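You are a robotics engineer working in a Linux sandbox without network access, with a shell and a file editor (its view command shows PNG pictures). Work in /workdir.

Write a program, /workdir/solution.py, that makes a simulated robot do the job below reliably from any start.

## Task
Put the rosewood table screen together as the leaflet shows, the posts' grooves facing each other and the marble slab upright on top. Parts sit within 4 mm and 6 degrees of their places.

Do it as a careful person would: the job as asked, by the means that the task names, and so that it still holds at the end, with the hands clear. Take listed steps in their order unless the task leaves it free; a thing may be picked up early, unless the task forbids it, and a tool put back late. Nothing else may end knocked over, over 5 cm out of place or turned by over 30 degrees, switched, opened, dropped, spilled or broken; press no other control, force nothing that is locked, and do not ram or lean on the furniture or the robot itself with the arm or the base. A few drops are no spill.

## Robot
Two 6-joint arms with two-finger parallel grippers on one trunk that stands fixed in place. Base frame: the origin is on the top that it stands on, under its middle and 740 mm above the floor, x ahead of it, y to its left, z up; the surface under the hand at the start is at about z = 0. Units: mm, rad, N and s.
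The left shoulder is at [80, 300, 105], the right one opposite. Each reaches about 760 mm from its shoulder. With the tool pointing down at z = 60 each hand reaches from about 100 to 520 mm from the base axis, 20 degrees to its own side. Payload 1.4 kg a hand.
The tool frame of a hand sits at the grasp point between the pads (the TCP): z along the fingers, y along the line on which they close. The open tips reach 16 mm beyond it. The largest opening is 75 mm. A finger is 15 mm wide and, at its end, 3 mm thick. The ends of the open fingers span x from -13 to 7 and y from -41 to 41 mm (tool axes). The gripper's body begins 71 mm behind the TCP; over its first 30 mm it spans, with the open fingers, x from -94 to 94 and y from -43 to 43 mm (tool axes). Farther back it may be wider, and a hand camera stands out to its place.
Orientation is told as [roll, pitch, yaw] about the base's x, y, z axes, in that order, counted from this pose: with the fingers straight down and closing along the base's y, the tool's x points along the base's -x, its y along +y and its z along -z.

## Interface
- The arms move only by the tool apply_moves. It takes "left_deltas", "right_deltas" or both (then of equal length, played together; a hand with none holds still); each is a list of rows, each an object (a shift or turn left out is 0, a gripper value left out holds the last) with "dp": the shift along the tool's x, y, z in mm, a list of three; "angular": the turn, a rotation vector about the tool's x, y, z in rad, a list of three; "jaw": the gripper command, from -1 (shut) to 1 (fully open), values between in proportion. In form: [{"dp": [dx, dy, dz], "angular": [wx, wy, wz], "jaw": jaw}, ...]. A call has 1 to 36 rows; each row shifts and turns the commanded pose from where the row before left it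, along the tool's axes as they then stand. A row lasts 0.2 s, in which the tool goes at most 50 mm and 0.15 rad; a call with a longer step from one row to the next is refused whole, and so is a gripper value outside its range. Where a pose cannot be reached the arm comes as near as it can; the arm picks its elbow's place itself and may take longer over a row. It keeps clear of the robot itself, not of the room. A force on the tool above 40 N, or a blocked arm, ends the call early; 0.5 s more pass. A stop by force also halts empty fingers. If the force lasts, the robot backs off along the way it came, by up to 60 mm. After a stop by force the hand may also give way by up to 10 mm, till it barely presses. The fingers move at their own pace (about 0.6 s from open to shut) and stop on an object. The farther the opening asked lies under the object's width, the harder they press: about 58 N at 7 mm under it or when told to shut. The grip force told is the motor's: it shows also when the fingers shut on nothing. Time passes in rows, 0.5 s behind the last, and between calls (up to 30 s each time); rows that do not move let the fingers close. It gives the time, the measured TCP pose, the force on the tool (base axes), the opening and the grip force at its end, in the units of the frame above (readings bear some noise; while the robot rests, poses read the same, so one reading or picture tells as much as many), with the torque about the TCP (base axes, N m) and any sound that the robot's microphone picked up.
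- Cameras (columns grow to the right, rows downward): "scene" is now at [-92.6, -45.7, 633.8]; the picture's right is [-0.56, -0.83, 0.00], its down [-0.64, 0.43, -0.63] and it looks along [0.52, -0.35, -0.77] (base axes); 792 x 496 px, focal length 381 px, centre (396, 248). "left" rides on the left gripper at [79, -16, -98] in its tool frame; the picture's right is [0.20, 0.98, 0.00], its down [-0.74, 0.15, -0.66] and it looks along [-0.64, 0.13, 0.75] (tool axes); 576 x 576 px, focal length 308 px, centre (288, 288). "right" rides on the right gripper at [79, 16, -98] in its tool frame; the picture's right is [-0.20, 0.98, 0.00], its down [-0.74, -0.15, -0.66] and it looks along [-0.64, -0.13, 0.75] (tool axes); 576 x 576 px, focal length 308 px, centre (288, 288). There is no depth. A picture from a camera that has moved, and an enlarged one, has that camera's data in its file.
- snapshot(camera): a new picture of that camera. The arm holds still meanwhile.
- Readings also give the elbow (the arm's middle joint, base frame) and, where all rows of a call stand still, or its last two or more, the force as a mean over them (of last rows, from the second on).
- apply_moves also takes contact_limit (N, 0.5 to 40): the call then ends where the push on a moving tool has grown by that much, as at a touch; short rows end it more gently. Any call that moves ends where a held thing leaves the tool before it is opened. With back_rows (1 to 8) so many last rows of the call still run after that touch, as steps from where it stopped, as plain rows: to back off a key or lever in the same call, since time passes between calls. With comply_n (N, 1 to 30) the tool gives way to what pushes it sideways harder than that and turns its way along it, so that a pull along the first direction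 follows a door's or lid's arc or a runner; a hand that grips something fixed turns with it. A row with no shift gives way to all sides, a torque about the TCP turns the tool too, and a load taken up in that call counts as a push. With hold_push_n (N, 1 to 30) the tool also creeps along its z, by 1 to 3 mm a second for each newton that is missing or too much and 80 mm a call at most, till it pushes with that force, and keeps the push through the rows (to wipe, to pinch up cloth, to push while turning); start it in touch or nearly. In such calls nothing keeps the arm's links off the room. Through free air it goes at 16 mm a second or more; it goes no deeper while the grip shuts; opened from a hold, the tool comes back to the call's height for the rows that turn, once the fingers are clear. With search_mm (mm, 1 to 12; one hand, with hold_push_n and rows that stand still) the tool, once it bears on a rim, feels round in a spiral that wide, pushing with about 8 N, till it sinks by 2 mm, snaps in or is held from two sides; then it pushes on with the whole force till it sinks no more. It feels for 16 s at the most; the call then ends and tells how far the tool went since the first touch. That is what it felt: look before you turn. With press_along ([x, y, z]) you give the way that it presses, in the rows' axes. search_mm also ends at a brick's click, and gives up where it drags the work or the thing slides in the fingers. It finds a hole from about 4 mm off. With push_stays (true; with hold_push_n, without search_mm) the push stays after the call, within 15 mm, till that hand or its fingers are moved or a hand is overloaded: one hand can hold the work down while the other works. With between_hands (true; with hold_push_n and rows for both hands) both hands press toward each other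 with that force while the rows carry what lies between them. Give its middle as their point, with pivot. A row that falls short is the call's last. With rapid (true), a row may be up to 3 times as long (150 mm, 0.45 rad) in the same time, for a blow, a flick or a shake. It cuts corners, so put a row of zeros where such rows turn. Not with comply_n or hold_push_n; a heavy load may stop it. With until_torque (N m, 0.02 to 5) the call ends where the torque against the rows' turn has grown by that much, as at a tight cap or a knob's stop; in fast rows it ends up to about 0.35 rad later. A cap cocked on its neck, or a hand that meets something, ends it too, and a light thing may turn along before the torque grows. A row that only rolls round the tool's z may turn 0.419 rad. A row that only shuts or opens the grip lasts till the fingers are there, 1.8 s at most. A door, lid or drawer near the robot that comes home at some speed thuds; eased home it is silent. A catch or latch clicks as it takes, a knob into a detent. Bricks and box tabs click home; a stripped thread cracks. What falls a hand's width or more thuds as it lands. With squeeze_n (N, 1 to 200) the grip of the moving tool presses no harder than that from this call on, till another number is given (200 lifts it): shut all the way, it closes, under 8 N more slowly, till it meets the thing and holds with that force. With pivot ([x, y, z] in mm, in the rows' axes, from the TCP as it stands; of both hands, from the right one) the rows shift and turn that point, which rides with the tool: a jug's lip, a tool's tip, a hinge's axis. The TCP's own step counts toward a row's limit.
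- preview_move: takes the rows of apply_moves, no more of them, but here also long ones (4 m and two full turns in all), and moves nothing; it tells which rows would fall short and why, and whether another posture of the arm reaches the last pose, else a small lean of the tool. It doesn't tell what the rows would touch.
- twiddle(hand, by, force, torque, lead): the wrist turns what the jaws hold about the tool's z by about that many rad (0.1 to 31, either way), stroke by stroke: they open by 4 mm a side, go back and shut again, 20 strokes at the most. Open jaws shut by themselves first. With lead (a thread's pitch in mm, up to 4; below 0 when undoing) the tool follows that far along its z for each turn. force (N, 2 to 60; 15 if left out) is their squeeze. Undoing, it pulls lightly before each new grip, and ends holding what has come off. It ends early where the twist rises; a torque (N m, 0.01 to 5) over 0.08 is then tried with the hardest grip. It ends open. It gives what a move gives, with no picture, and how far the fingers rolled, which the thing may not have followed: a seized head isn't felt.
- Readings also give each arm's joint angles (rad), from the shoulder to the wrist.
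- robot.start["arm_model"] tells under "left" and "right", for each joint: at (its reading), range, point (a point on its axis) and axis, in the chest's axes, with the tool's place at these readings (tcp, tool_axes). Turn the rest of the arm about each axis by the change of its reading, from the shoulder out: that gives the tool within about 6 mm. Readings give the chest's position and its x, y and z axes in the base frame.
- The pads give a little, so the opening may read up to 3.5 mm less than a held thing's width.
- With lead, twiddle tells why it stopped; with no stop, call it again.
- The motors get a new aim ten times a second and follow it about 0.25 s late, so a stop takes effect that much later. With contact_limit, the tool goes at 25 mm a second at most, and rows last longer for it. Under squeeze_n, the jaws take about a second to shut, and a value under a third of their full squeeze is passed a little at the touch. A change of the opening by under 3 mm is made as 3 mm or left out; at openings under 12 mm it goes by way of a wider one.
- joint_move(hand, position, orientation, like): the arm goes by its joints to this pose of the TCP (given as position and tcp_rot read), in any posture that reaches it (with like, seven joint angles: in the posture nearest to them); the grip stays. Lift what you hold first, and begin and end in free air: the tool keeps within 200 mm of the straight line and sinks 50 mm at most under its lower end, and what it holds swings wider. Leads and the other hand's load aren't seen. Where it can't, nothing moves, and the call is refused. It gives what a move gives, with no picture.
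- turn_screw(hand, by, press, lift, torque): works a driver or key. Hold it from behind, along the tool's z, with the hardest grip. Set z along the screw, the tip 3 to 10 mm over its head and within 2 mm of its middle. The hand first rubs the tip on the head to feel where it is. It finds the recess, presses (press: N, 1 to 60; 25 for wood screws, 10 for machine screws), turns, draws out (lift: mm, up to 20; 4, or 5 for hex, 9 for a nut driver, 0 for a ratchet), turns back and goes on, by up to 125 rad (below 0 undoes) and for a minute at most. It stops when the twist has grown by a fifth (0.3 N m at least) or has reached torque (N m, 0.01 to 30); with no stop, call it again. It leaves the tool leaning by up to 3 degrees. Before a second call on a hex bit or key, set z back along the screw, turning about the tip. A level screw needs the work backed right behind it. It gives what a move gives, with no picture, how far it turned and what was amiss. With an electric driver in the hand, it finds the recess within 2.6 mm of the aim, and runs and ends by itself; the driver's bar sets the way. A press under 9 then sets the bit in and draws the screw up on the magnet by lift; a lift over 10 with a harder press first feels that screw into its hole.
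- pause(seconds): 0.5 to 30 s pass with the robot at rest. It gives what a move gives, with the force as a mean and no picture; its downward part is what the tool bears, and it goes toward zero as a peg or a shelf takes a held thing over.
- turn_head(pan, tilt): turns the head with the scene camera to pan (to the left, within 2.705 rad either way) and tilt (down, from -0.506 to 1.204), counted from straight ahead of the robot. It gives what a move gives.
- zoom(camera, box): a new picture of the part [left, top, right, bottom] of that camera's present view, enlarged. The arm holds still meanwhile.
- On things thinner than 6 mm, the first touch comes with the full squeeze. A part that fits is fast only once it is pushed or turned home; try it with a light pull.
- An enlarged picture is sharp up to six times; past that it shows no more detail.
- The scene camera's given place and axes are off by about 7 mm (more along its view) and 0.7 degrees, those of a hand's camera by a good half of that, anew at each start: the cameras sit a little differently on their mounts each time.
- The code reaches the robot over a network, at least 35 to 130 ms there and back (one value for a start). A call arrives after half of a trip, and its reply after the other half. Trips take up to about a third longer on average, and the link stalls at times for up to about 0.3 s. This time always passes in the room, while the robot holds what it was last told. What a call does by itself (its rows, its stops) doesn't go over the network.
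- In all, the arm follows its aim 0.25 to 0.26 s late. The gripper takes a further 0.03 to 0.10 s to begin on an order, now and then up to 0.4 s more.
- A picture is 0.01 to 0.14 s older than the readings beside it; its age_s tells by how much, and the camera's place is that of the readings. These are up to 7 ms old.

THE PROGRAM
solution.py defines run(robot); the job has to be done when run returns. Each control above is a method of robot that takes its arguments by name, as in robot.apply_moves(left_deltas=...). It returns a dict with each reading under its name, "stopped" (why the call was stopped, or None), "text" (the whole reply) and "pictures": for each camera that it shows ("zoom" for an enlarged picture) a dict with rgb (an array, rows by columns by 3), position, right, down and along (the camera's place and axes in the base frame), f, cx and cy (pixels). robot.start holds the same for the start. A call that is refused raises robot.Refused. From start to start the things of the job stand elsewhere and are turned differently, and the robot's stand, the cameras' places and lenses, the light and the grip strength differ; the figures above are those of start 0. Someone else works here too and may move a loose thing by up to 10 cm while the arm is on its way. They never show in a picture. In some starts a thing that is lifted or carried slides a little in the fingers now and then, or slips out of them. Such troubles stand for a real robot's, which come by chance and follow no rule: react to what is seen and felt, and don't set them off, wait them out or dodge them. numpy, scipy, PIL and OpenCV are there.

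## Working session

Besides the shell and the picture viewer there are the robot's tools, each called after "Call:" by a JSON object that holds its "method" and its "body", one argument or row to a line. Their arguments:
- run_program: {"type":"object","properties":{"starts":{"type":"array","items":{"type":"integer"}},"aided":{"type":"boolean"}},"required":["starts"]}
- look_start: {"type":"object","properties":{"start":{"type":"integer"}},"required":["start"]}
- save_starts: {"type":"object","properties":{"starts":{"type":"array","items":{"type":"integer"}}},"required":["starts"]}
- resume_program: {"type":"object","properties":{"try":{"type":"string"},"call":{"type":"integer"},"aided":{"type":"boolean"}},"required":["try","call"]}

Start 0 reads:
t: 0.0
left_position: [394.6, 295.6, 115.0]
left_tcp_rot: [-0.007, 0.025, 0.0]
left_ft_force: [0.6, 0.0, 0.2]
left_wrist_torque: [-0.02, -0.02, 0.0]
left_gripper_width: 75.0
left_gripper_force: 0.1
left_joint angles: [0.009, 0.442, 0.0, 1.328, 1.398, 1.564, 0.007]
left_elbow: [193.1, 298.9, 343.9]
right_position: [397.2, -296.0, 120.6]
right_tcp_rot: [0.007, 0.029, -0.002]
right_ft_force: [0.1, 0.6, 0.4]
right_wrist_torque: [0.04, 0.01, 0.0]
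right_gripper_width: 75.0
right_gripper_force: 0.1
right_joint angles: [0.007, 0.459, 0.0, 1.283, 1.431, 1.564, 0.009]
right_elbow: [196.9, -298.9, 342.0]
chest position: [-0.0, -0.1, 105.0]
chest axes: [[1.0, 0.0, 0.0], [0.0, 1.0, 0.0], [0.0, 0.0, 1.0]]
head pan, tilt: [-0.595, 0.887]
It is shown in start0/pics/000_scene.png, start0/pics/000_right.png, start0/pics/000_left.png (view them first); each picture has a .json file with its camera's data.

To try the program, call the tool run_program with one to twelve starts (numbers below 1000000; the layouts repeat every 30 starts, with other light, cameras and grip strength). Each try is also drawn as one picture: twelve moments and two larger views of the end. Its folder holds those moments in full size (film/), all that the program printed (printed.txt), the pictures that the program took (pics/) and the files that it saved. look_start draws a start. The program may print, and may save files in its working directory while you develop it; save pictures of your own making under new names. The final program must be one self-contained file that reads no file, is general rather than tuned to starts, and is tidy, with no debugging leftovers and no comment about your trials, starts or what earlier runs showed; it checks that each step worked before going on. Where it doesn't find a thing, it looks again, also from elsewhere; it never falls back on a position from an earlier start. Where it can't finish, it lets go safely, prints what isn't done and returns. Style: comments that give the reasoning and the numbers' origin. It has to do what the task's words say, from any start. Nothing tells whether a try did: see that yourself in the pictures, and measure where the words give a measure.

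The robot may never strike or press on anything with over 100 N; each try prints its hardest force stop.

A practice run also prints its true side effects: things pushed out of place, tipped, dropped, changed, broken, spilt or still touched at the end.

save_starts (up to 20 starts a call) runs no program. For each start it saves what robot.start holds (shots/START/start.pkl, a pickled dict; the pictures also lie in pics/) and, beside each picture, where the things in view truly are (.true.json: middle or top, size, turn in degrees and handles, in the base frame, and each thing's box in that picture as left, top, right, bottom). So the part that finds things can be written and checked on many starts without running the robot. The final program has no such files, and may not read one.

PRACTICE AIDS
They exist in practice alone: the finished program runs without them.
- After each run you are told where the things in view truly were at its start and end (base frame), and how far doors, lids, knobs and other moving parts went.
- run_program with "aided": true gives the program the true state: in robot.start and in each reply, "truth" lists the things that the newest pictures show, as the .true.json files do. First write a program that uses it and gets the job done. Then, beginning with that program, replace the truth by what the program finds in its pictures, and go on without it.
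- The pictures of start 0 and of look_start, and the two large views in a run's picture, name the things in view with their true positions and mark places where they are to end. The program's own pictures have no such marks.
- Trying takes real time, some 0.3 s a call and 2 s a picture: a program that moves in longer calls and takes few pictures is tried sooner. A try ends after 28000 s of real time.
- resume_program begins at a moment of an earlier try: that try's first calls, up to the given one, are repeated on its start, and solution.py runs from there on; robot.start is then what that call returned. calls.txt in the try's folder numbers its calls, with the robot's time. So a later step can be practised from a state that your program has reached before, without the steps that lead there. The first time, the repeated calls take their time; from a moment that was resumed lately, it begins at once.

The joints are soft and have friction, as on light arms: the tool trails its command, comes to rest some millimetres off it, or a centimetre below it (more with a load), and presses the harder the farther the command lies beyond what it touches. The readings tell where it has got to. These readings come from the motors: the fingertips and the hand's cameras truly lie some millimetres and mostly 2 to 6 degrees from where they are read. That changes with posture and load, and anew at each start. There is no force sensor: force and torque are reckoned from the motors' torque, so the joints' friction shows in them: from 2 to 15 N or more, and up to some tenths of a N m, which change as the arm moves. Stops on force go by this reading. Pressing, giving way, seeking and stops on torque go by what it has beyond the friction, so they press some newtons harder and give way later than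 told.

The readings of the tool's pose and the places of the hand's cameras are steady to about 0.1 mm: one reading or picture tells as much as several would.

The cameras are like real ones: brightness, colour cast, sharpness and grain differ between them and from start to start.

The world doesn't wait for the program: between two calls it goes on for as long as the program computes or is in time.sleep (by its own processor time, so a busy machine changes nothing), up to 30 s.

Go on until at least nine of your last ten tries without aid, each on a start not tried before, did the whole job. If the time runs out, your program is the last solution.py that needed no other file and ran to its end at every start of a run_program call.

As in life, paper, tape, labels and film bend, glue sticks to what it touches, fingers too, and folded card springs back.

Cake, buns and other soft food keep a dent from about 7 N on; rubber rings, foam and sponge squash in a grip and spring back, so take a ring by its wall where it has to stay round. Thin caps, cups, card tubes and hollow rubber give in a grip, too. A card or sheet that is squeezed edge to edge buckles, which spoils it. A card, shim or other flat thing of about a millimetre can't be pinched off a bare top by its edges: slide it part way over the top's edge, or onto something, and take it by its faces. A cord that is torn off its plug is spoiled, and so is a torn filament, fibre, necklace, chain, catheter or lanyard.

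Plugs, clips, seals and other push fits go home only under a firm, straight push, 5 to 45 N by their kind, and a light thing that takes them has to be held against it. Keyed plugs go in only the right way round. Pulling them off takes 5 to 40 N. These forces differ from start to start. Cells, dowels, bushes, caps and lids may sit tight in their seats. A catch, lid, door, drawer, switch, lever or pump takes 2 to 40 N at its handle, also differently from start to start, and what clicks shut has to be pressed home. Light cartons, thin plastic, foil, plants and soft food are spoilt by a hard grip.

```bash
cd /workdir; ls -laR . | head -50; cat start0/pics/*.json; nproc; free -g; python3 -c "import cv2, scipy, numpy; print(cv2.__version__, scipy.__version__, numpy.__version__)"
```

```text
.:
total 16
drwxr-xr-x  4 agent agent 4096 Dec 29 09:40 .
drwxr-xr-x 22 root  root  4096 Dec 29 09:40 ..
drwxr-xr-x  2 agent agent 4096 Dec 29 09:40 pics
drwxr-xr-x  3 agent agent 4096 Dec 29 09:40 start0

./pics:
total 8
drwxr-xr-x 2 agent agent 4096 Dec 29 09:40 .
drwxr-xr-x 4 agent agent 4096 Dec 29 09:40 ..

./start0:
total 12
drwxr-xr-x 3 agent agent 4096 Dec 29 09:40 .
drwxr-xr-x 4 agent agent 4096 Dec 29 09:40 ..
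drwxr-xr-x 2 agent agent 4096 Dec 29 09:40 pics

./start0/pics:
total 1348
drwxr-xr-x 2 agent agent   4096 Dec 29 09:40 .
drwxr-xr-x 3 agent agent   4096 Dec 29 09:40 ..
-rw-r--r-- 1 agent agent    194 Jan  1  1970 000_left.json
-rw-r--r-- 1 agent agent 406017 Jan  1  1970 000_left.png
-rw-r--r-- 1 agent agent    196 Jan  1  1970 000_right.json
-rw-r--r-- 1 agent agent 451442 Jan  1  1970 000_right.png
-rw-r--r-- 1 agent agent    196 Jan  1  1970 000_scene.json
-rw-r--r-- 1 agent agent 493372 Jan  1  1970 000_scene.png
{"position": [317.7, 279.0, 213.5], "right": [-0.2039, 0.979, -0.0024], "down": [0.7556, 0.1589, 0.6356], "along": [0.6225, 0.1277, -0.772], "f": 308.3, "cx": 288.0, "cy": 288.0, "age_s": 0.026}{"position": [321.7, -280.3, 221.6], "right": [0.2034, 0.9791, 0.0009], "down": [0.7581, -0.1581, 0.6326], "along": [0.6195, -0.128, -0.7744], "f": 308.3, "cx": 288.0, "cy": 288.0, "age_s": 0.031}{"position": [-92.6, -45.7, 633.8], "right": [-0.5604, -0.8282, 0.0], "down": [-0.6415, 0.4341, -0.6325], "along": [0.5239, -0.3545, -0.7745], "f": 381.4, "cx": 396.0, "cy": 248.0, "age_s": 0.047}2
               total        used        free      shared  buff/cache   available
Mem:               3           0           3           0           0           3
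Swap:              0           0           0
4.12.0 1.16.1 2.3.5
```

View /workdir/start0/pics/000_scene.png

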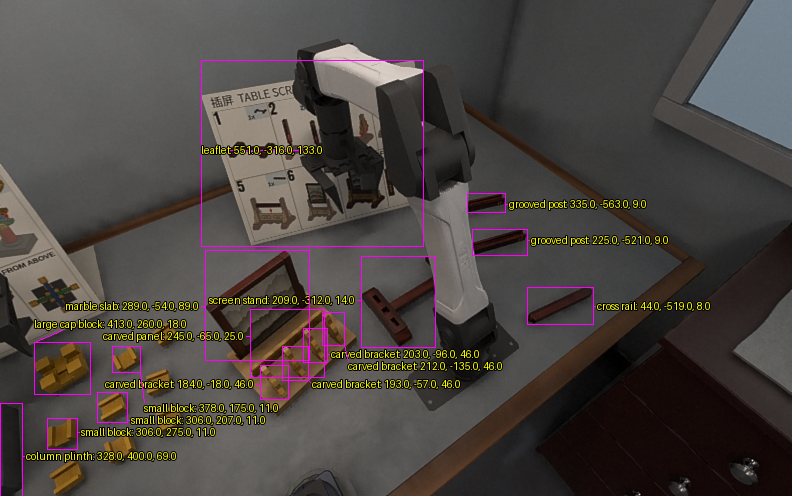

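View /workdir/start0/pics/000_right.png

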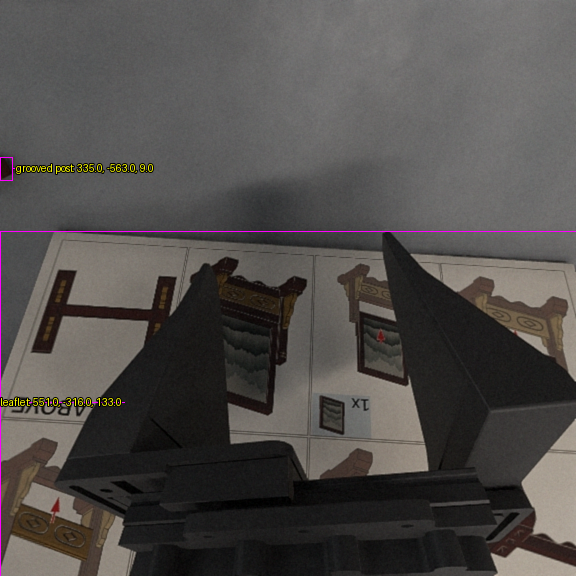

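View /workdir/start0/pics/000_left.png

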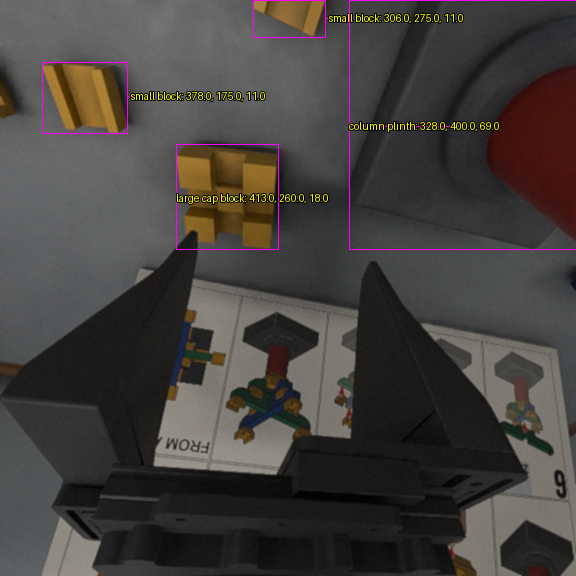

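Call:
{"method": "save_starts", "body": {
  "starts": [0,1,2,3,4,5,6,7,8,9,10,11,12,13,14,15,16,17,18,19]
}}

```text
shots/0: start.pkl, pics/000_scene.true.json, pics/000_right.true.json, pics/000_left.true.json
shots/1: start.pkl, pics/000_scene.true.json, pics/000_right.true.json, pics/000_left.true.json
shots/2: start.pkl, pics/000_scene.true.json, pics/000_right.true.json, pics/000_left.true.json
shots/3: start.pkl, pics/000_scene.true.json, pics/000_right.true.json, pics/000_left.true.json
shots/4: start.pkl, pics/000_scene.true.json, pics/000_right.true.json, pics/000_left.true.json
shots/5: start.pkl, pics/000_scene.true.json, pics/000_right.true.json, pics/000_left.true.json
shots/6: start.pkl, pics/000_scene.true.json, pics/000_right.true.json, pics/000_left.true.json
shots/7: start.pkl, pics/000_scene.true.json, pics/000_right.true.json, pics/000_left.true.json
shots/8: start.pkl, pics/000_scene.true.json, pics/000_right.true.json, pics/000_left.true.json
shots/9: start.pkl, pics/000_scene.true.json, pics/000_right.true.json, pics/000_left.true.json
shots/10: start.pkl, pics/000_scene.true.json, pics/000_right.true.json, pics/000_left.true.json
shots/11: start.pkl, pics/000_scene.true.json, pics/000_right.true.json, pics/000_left.true.json
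shots/12: start.pkl, pics/000_scene.true.json, pics/000_right.true.json, pics/000_left.true.json
shots/13: start.pkl, pics/000_scene.true.json, pics/000_right.true.json, pics/000_left.true.json
shots/14: start.pkl, pics/000_scene.true.json, pics/000_right.true.json, pics/000_left.true.json
shots/15: start.pkl, pics/000_scene.true.json, pics/000_right.true.json, pics/000_left.true.json
shots/16: start.pkl, pics/000_scene.true.json, pics/000_right.true.json, pics/000_left.true.json
shots/17: start.pkl, pics/000_scene.true.json, pics/000_right.true.json, pics/000_left.true.json
shots/18: start.pkl, pics/000_scene.true.json, pics/000_right.true.json, pics/000_left.true.json
shots/19: start.pkl, pics/000_scene.true.json, pics/000_right.true.json, pics/000_left.true.json
```

Call:
{"method": "look_start", "body": {
  "start": 1
}}

```text
t: 0.0
left_position: [396.6, 295.7, 128.1]
left_tcp_rot: [-0.005, 0.019, 0.002]
left_ft_force: [0.7, -0.3, 0.7]
left_wrist_torque: [-0.01, -0.01, 0.01]
left_gripper_width: 75.0
left_gripper_force: 0.0
left_joint angles: [0.009, 0.447, 0.0, 1.267, 1.447, 1.566, 0.01]
left_elbow: [194.1, 299.1, 342.9]
right_position: [396.7, -295.7, 125.4]
right_tcp_rot: [0.007, 0.028, 0.002]
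right_ft_force: [1.7, 0.9, 0.7]
right_wrist_torque: [0.01, 0.02, -0.01]
right_gripper_width: 75.0
right_gripper_force: 0.2
right_joint angles: [0.009, 0.456, 0.0, 1.267, 1.447, 1.564, 0.007]
right_elbow: [196.1, -299.1, 342.1]
chest position: [0.0, -0.0, 105.0]
chest axes: [[1.0, 0.0, 0.0], [0.0, 1.0, 0.0], [0.0, 0.0, 1.0]]
head pan, tilt: [-0.244, 1.108]
pictures: runs/002_start1/pics/000_scene.png, runs/002_start1/pics/000_right.png, runs/002_start1/pics/000_left.png
```

```bash
cd /workdir; cat shots/0/pics/000_scene.true.json; echo; python3 -c "
import pickle
d=pickle.load(open('shots/0/start.pkl','rb'))
for k,v in d.items():
    if k=='pictures':
        for c,p in v.items(): print(c,{a:(b if a!='rgb' else b.shape) for a,b in p.items()})
    else: print(k,repr(v))
"; ls shots/0/pics
```

```text
{"time_s": 0.0, "things": [{"name": "screen stand", "centre": [209.0, -312.0, 14.0], "size": [184.0, 128.0, 28.0], "yaw": 92.0, "tilt": 0, "foot_top_z": [0.0, 28.0], "box": [361, 256, 435, 347]}, {"name": "grooved post", "centre": [225.0, -521.0, 9.0], "size": [18.0, 20.0, 143.0], "yaw": 76.0, "tilt": 90, "foot_top_z": [0.0, 18.0], "box": [472, 229, 527, 255]}, {"name": "grooved post", "centre": [335.0, -563.0, 9.0], "size": [18.0, 20.0, 143.0], "yaw": 73.0, "tilt": 90, "foot_top_z": [0.0, 18.0], "box": [467, 193, 505, 212]}, {"name": "carved bracket", "centre": [184.0, -18.0, 46.0], "size": [36.0, 8.0, 77.0], "yaw": -166.0, "tilt": 0, "foot_top_z": [7.0, 84.0], "box": [260, 365, 288, 399]}, {"name": "carved bracket", "centre": [193.0, -57.0, 46.0], "size": [36.0, 8.0, 77.0], "yaw": -166.0, "tilt": 0, "foot_top_z": [7.0, 84.0], "box": [282, 346, 308, 380]}, {"name": "carved bracket", "centre": [203.0, -96.0, 46.0], "size": [36.0, 8.0, 77.0], "yaw": -166.0, "tilt": 0, "foot_top_z":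 [7.0, 84.0], "box": [303, 328, 327, 362]}, {"name": "carved bracket", "centre": [212.0, -135.0, 46.0], "size": [36.0, 8.0, 77.0], "yaw": -166.0, "tilt": 0, "foot_top_z": [7.0, 84.0], "box": [322, 312, 344, 345]}, {"name": "carved panel", "centre": [245.0, -65.0, 25.0], "size": [147.0, 8.0, 38.0], "yaw": -76.0, "tilt": 0, "foot_top_z": [6.0, 44.0], "box": [250, 309, 324, 377]}, {"name": "cross rail", "centre": [44.0, -519.0, 8.0], "size": [147.0, 18.0, 16.0], "yaw": -98.0, "tilt": 0, "foot_top_z": [0.0, 16.0], "box": [527, 287, 593, 324]}, {"name": "marble slab", "centre": [289.0, -54.0, 89.0], "size": [147.0, 14.0, 165.0], "yaw": -76.0, "tilt": 0, "foot_top_z": [6.0, 171.0], "box": [205, 250, 309, 360]}, {"name": "large cap block", "centre": [413.0, 260.0, 18.0], "size": [56.0, 56.0, 35.0], "yaw": -82.0, "tilt": 0, "foot_top_z": [0.0, 35.0], "box": [34, 342, 90, 394]}, {"name": "small block", "centre": [306.0, 275.0, 11.0], "size": [30.0, 30.0, 21.0], "yaw": -6.0, "tilt": 0, "foot_top_z": [0.0, 21.0], "box": [47, 418, 77, 449]}, {"name": "column plinth", "centre": [328.0, 400.0, 69.0], "size": [130.0, 130.0, 137.0], "yaw": -90.0, "tilt": 0, "foot_top_z": [0.0, 137.0], "box": [0, 403, 22, 496]}, {"name": "leaflet", "centre": [551.0, -316.0, 133.0], "size": [420.0, 193.0, 265.0], "yaw": -104.0, "tilt": 0, "foot_top_z": [0.0, 265.0], "box": [201, 60, 423, 246]}, {"name": "small block", "centre": [378.0, 175.0, 11.0], "size": [30.0, 30.0, 21.0], "yaw": 10.0, "tilt": 0, "foot_top_z": [0.0, 21.0], "box": [112, 346, 140, 372]}, {"name": "small block", "centre": [306.0, 207.0, 11.0], "size": [30.0, 30.0, 21.0], "yaw": -87.0, "tilt": 0, "foot_top_z": [0.0, 21.0], "box": [97, 392, 127, 422]}]}
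stopped None
text 't: 0.0\nleft_position: [394.6, 295.6, 115.0]\nleft_tcp_rot: [-0.007, 0.025, 0.0]\nleft_ft_force: [0.6, 0.0, 0.2]\nleft_wrist_torque: [-0.02, -0.02, 0.0]\nleft_gripper_width: 75.0\nleft_gripper_force: 0.1\nleft_joint angles: [0.009, 0.442, 0.0, 1.328, 1.398, 1.564, 0.007]\nleft_elbow: [193.1, 298.9, 343.9]\nright_position: [397.2, -296.0, 120.6]\nright_tcp_rot: [0.007, 0.029, -0.002]\nright_ft_force: [0.1, 0.6, 0.4]\nright_wrist_torque: [0.04, 0.01, 0.0]\nright_gripper_width: 75.0\nright_gripper_force: 0.1\nright_joint angles: [0.007, 0.459, 0.0, 1.283, 1.431, 1.564, 0.009]\nright_elbow: [196.9, -298.9, 342.0]\nchest position: [-0.0, -0.1, 105.0]\nchest axes: [[1.0, 0.0, 0.0], [0.0, 1.0, 0.0], [0.0, 0.0, 1.0]]\nhead pan, tilt: [-0.595, 0.887]'
t 0.0
left_position [394.6, 295.6, 115.0]
left_tcp_rot [-0.007, 0.025, 0.0]
left_ft_force [0.6, 0.0, 0.2]
left_wrist_torque [-0.02, -0.02, 0.0]
left_gripper_width 75.0
left_gripper_force 0.1
left_joint angles [0.009, 0.442, 0.0, 1.328, 1.398, 1.564, 0.007]
left_elbow [193.1, 298.9, 343.9]
right_position [397.2, -296.0, 120.6]
right_tcp_rot [0.007, 0.029, -0.002]
right_ft_force [0.1, 0.6, 0.4]
right_wrist_torque [0.04, 0.01, 0.0]
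right_gripper_width 75.0
right_gripper_force 0.1
right_joint angles [0.007, 0.459, 0.0, 1.283, 1.431, 1.564, 0.009]
right_elbow [196.9, -298.9, 342.0]
chest position [-0.0, -0.1, 105.0]
chest axes [[1.0, 0.0, 0.0], [0.0, 1.0, 0.0], [0.0, 0.0, 1.0]]
head pan, tilt [-0.595, 0.887]
scene {'position': array([-92.6, -45.7, 633.8]), 'right': array([-0.5604, -0.8282,  0.    ]), 'down': array([-0.6415,  0.4341, -0.6325]), 'along': array([ 0.5239, -0.3545, -0.7745]), 'f': 381.4, 'cx': 396.0, 'cy': 248.0, 'age_s': 0.047, 'rgb': (496, 792, 3)}
right {'position': array([ 321.7, -280.3,  221.6]), 'right': array([2.034e-01, 9.791e-01, 9.000e-04]), 'down': array([ 0.7581, -0.1581,  0.6326]), 'along': array([ 0.6195, -0.128 , -0.7744]), 'f': 308.3, 'cx': 288.0, 'cy': 288.0, 'age_s': 0.031, 'rgb': (576, 576, 3)}
left {'position': array([317.7, 279. , 213.5]), 'right': array([-0.2039,  0.979 , -0.0024]), 'down': array([0.7556, 0.1589, 0.6356]), 'along': array([ 0.6225,  0.1277, -0.772 ]), 'f': 308.3, 'cx': 288.0, 'cy': 288.0, 'age_s': 0.026, 'rgb': (576, 576, 3)}
arm_model {'left': {'at': [0.0082, 0.44104, 0.0, 1.32767, 1.39818, 1.56294, 0.0075], 'range': [[-2.58309, 3.01942], [-1.53589, 2.05949], [0.0, 0.0], [0.03491, 3.05433], [-1.53589, 1.53589], [0.03491, 3.10669], [-2.05949, 2.05949]], 'point': [[60.0, 300.0, -40.9], [80.0, 299.8, 0.0], [80.0, 299.8, 0.0], [192.7, 298.9, 238.8], [444.7, 296.8, 249.4], [482.3, 296.5, 174.5], [441.9, 296.6, 140.2]], 'axis': [[0.0, 0.0, -1.0], [0.0082, 1.0, 0.0], [0.0, 0.0, 0.0], [0.0082, 1.0, 0.0], [0.0082, 1.0, 0.0], [0.9997, -0.0082, -0.0252], [0.0253, 0.0076, 0.9997]], 'slides': [False, False, False, False, False, False, False], 'tcp': [394.6, 295.6, 10.3], 'tool_axes': [[-0.9997, 0.0007, 0.0253], [0.0005, 1.0, -0.0076], [-0.0253, -0.0076, -0.9997]]},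 'right': {'at': [0.0075, 0.45815, 0.0, 1.28247, 1.43047, 1.56294, 0.00925], 'range': [[-2.58309, 3.01942], [-1.53589, 2.05949], [0.0, 0.0], [0.03491, 3.05433], [-1.53589, 1.53589], [0.03491, 3.10669], [-2.05949, 2.05949]], 'point': [[60.0, -300.0, -40.9], [80.0, -299.8, 0.0], [80.0, -299.8, 0.0], [196.8, -298.9, 236.8], [448.4, -297.0, 254.6], [485.7, -296.8, 179.4], [445.2, -296.8, 145.3]], 'axis': [[0.0, 0.0, 1.0], [-0.0075, 1.0, 0.0], [0.0, 0.0, 0.0], [-0.0075, 1.0, 0.0], [-0.0075, 1.0, 0.0], [-0.9995, -0.0075, 0.0294], [-0.0295, 0.0075, -0.9995]], 'slides': [False, False, False, False, False, False, False], 'tcp': [397.3, -295.8, 15.7], 'tool_axes': [[-0.9996, 0.0017, 0.0295], [0.002, 1.0, 0.0075], [-0.0295, 0.0075, -0.9995]]}}
000_left.json
000_left.png
000_left.true.json
000_right.json
000_right.png
000_right.true.json
000_scene.json
000_scene.png
000_scene.true.json
```

View /workdir/runs/002_start1/pics/000_scene.png

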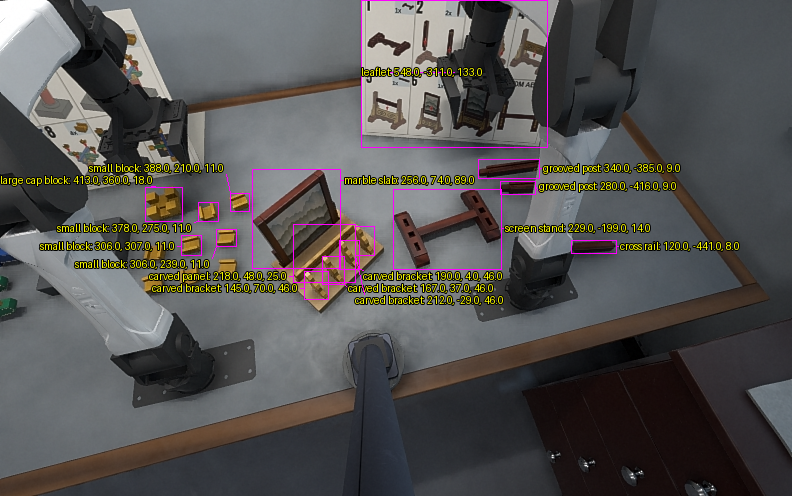

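Call:
{"method": "save_starts", "body": {
  "starts": [20,21,22,23,24,25,26,27,28,29]
}}

```text
shots/20: start.pkl, pics/000_scene.true.json, pics/000_right.true.json, pics/000_left.true.json
shots/21: start.pkl, pics/000_scene.true.json, pics/000_right.true.json, pics/000_left.true.json
shots/22: start.pkl, pics/000_scene.true.json, pics/000_right.true.json, pics/000_left.true.json
shots/23: start.pkl, pics/000_scene.true.json, pics/000_right.true.json, pics/000_left.true.json
shots/24: start.pkl, pics/000_scene.true.json, pics/000_right.true.json, pics/000_left.true.json
shots/25: start.pkl, pics/000_scene.true.json, pics/000_right.true.json, pics/000_left.true.json
shots/26: start.pkl, pics/000_scene.true.json, pics/000_right.true.json, pics/000_left.true.json
shots/27: start.pkl, pics/000_scene.true.json, pics/000_right.true.json, pics/000_left.true.json
shots/28: start.pkl, pics/000_scene.true.json, pics/000_right.true.json, pics/000_left.true.json
shots/29: start.pkl, pics/000_scene.true.json, pics/000_right.true.json, pics/000_left.true.json
```

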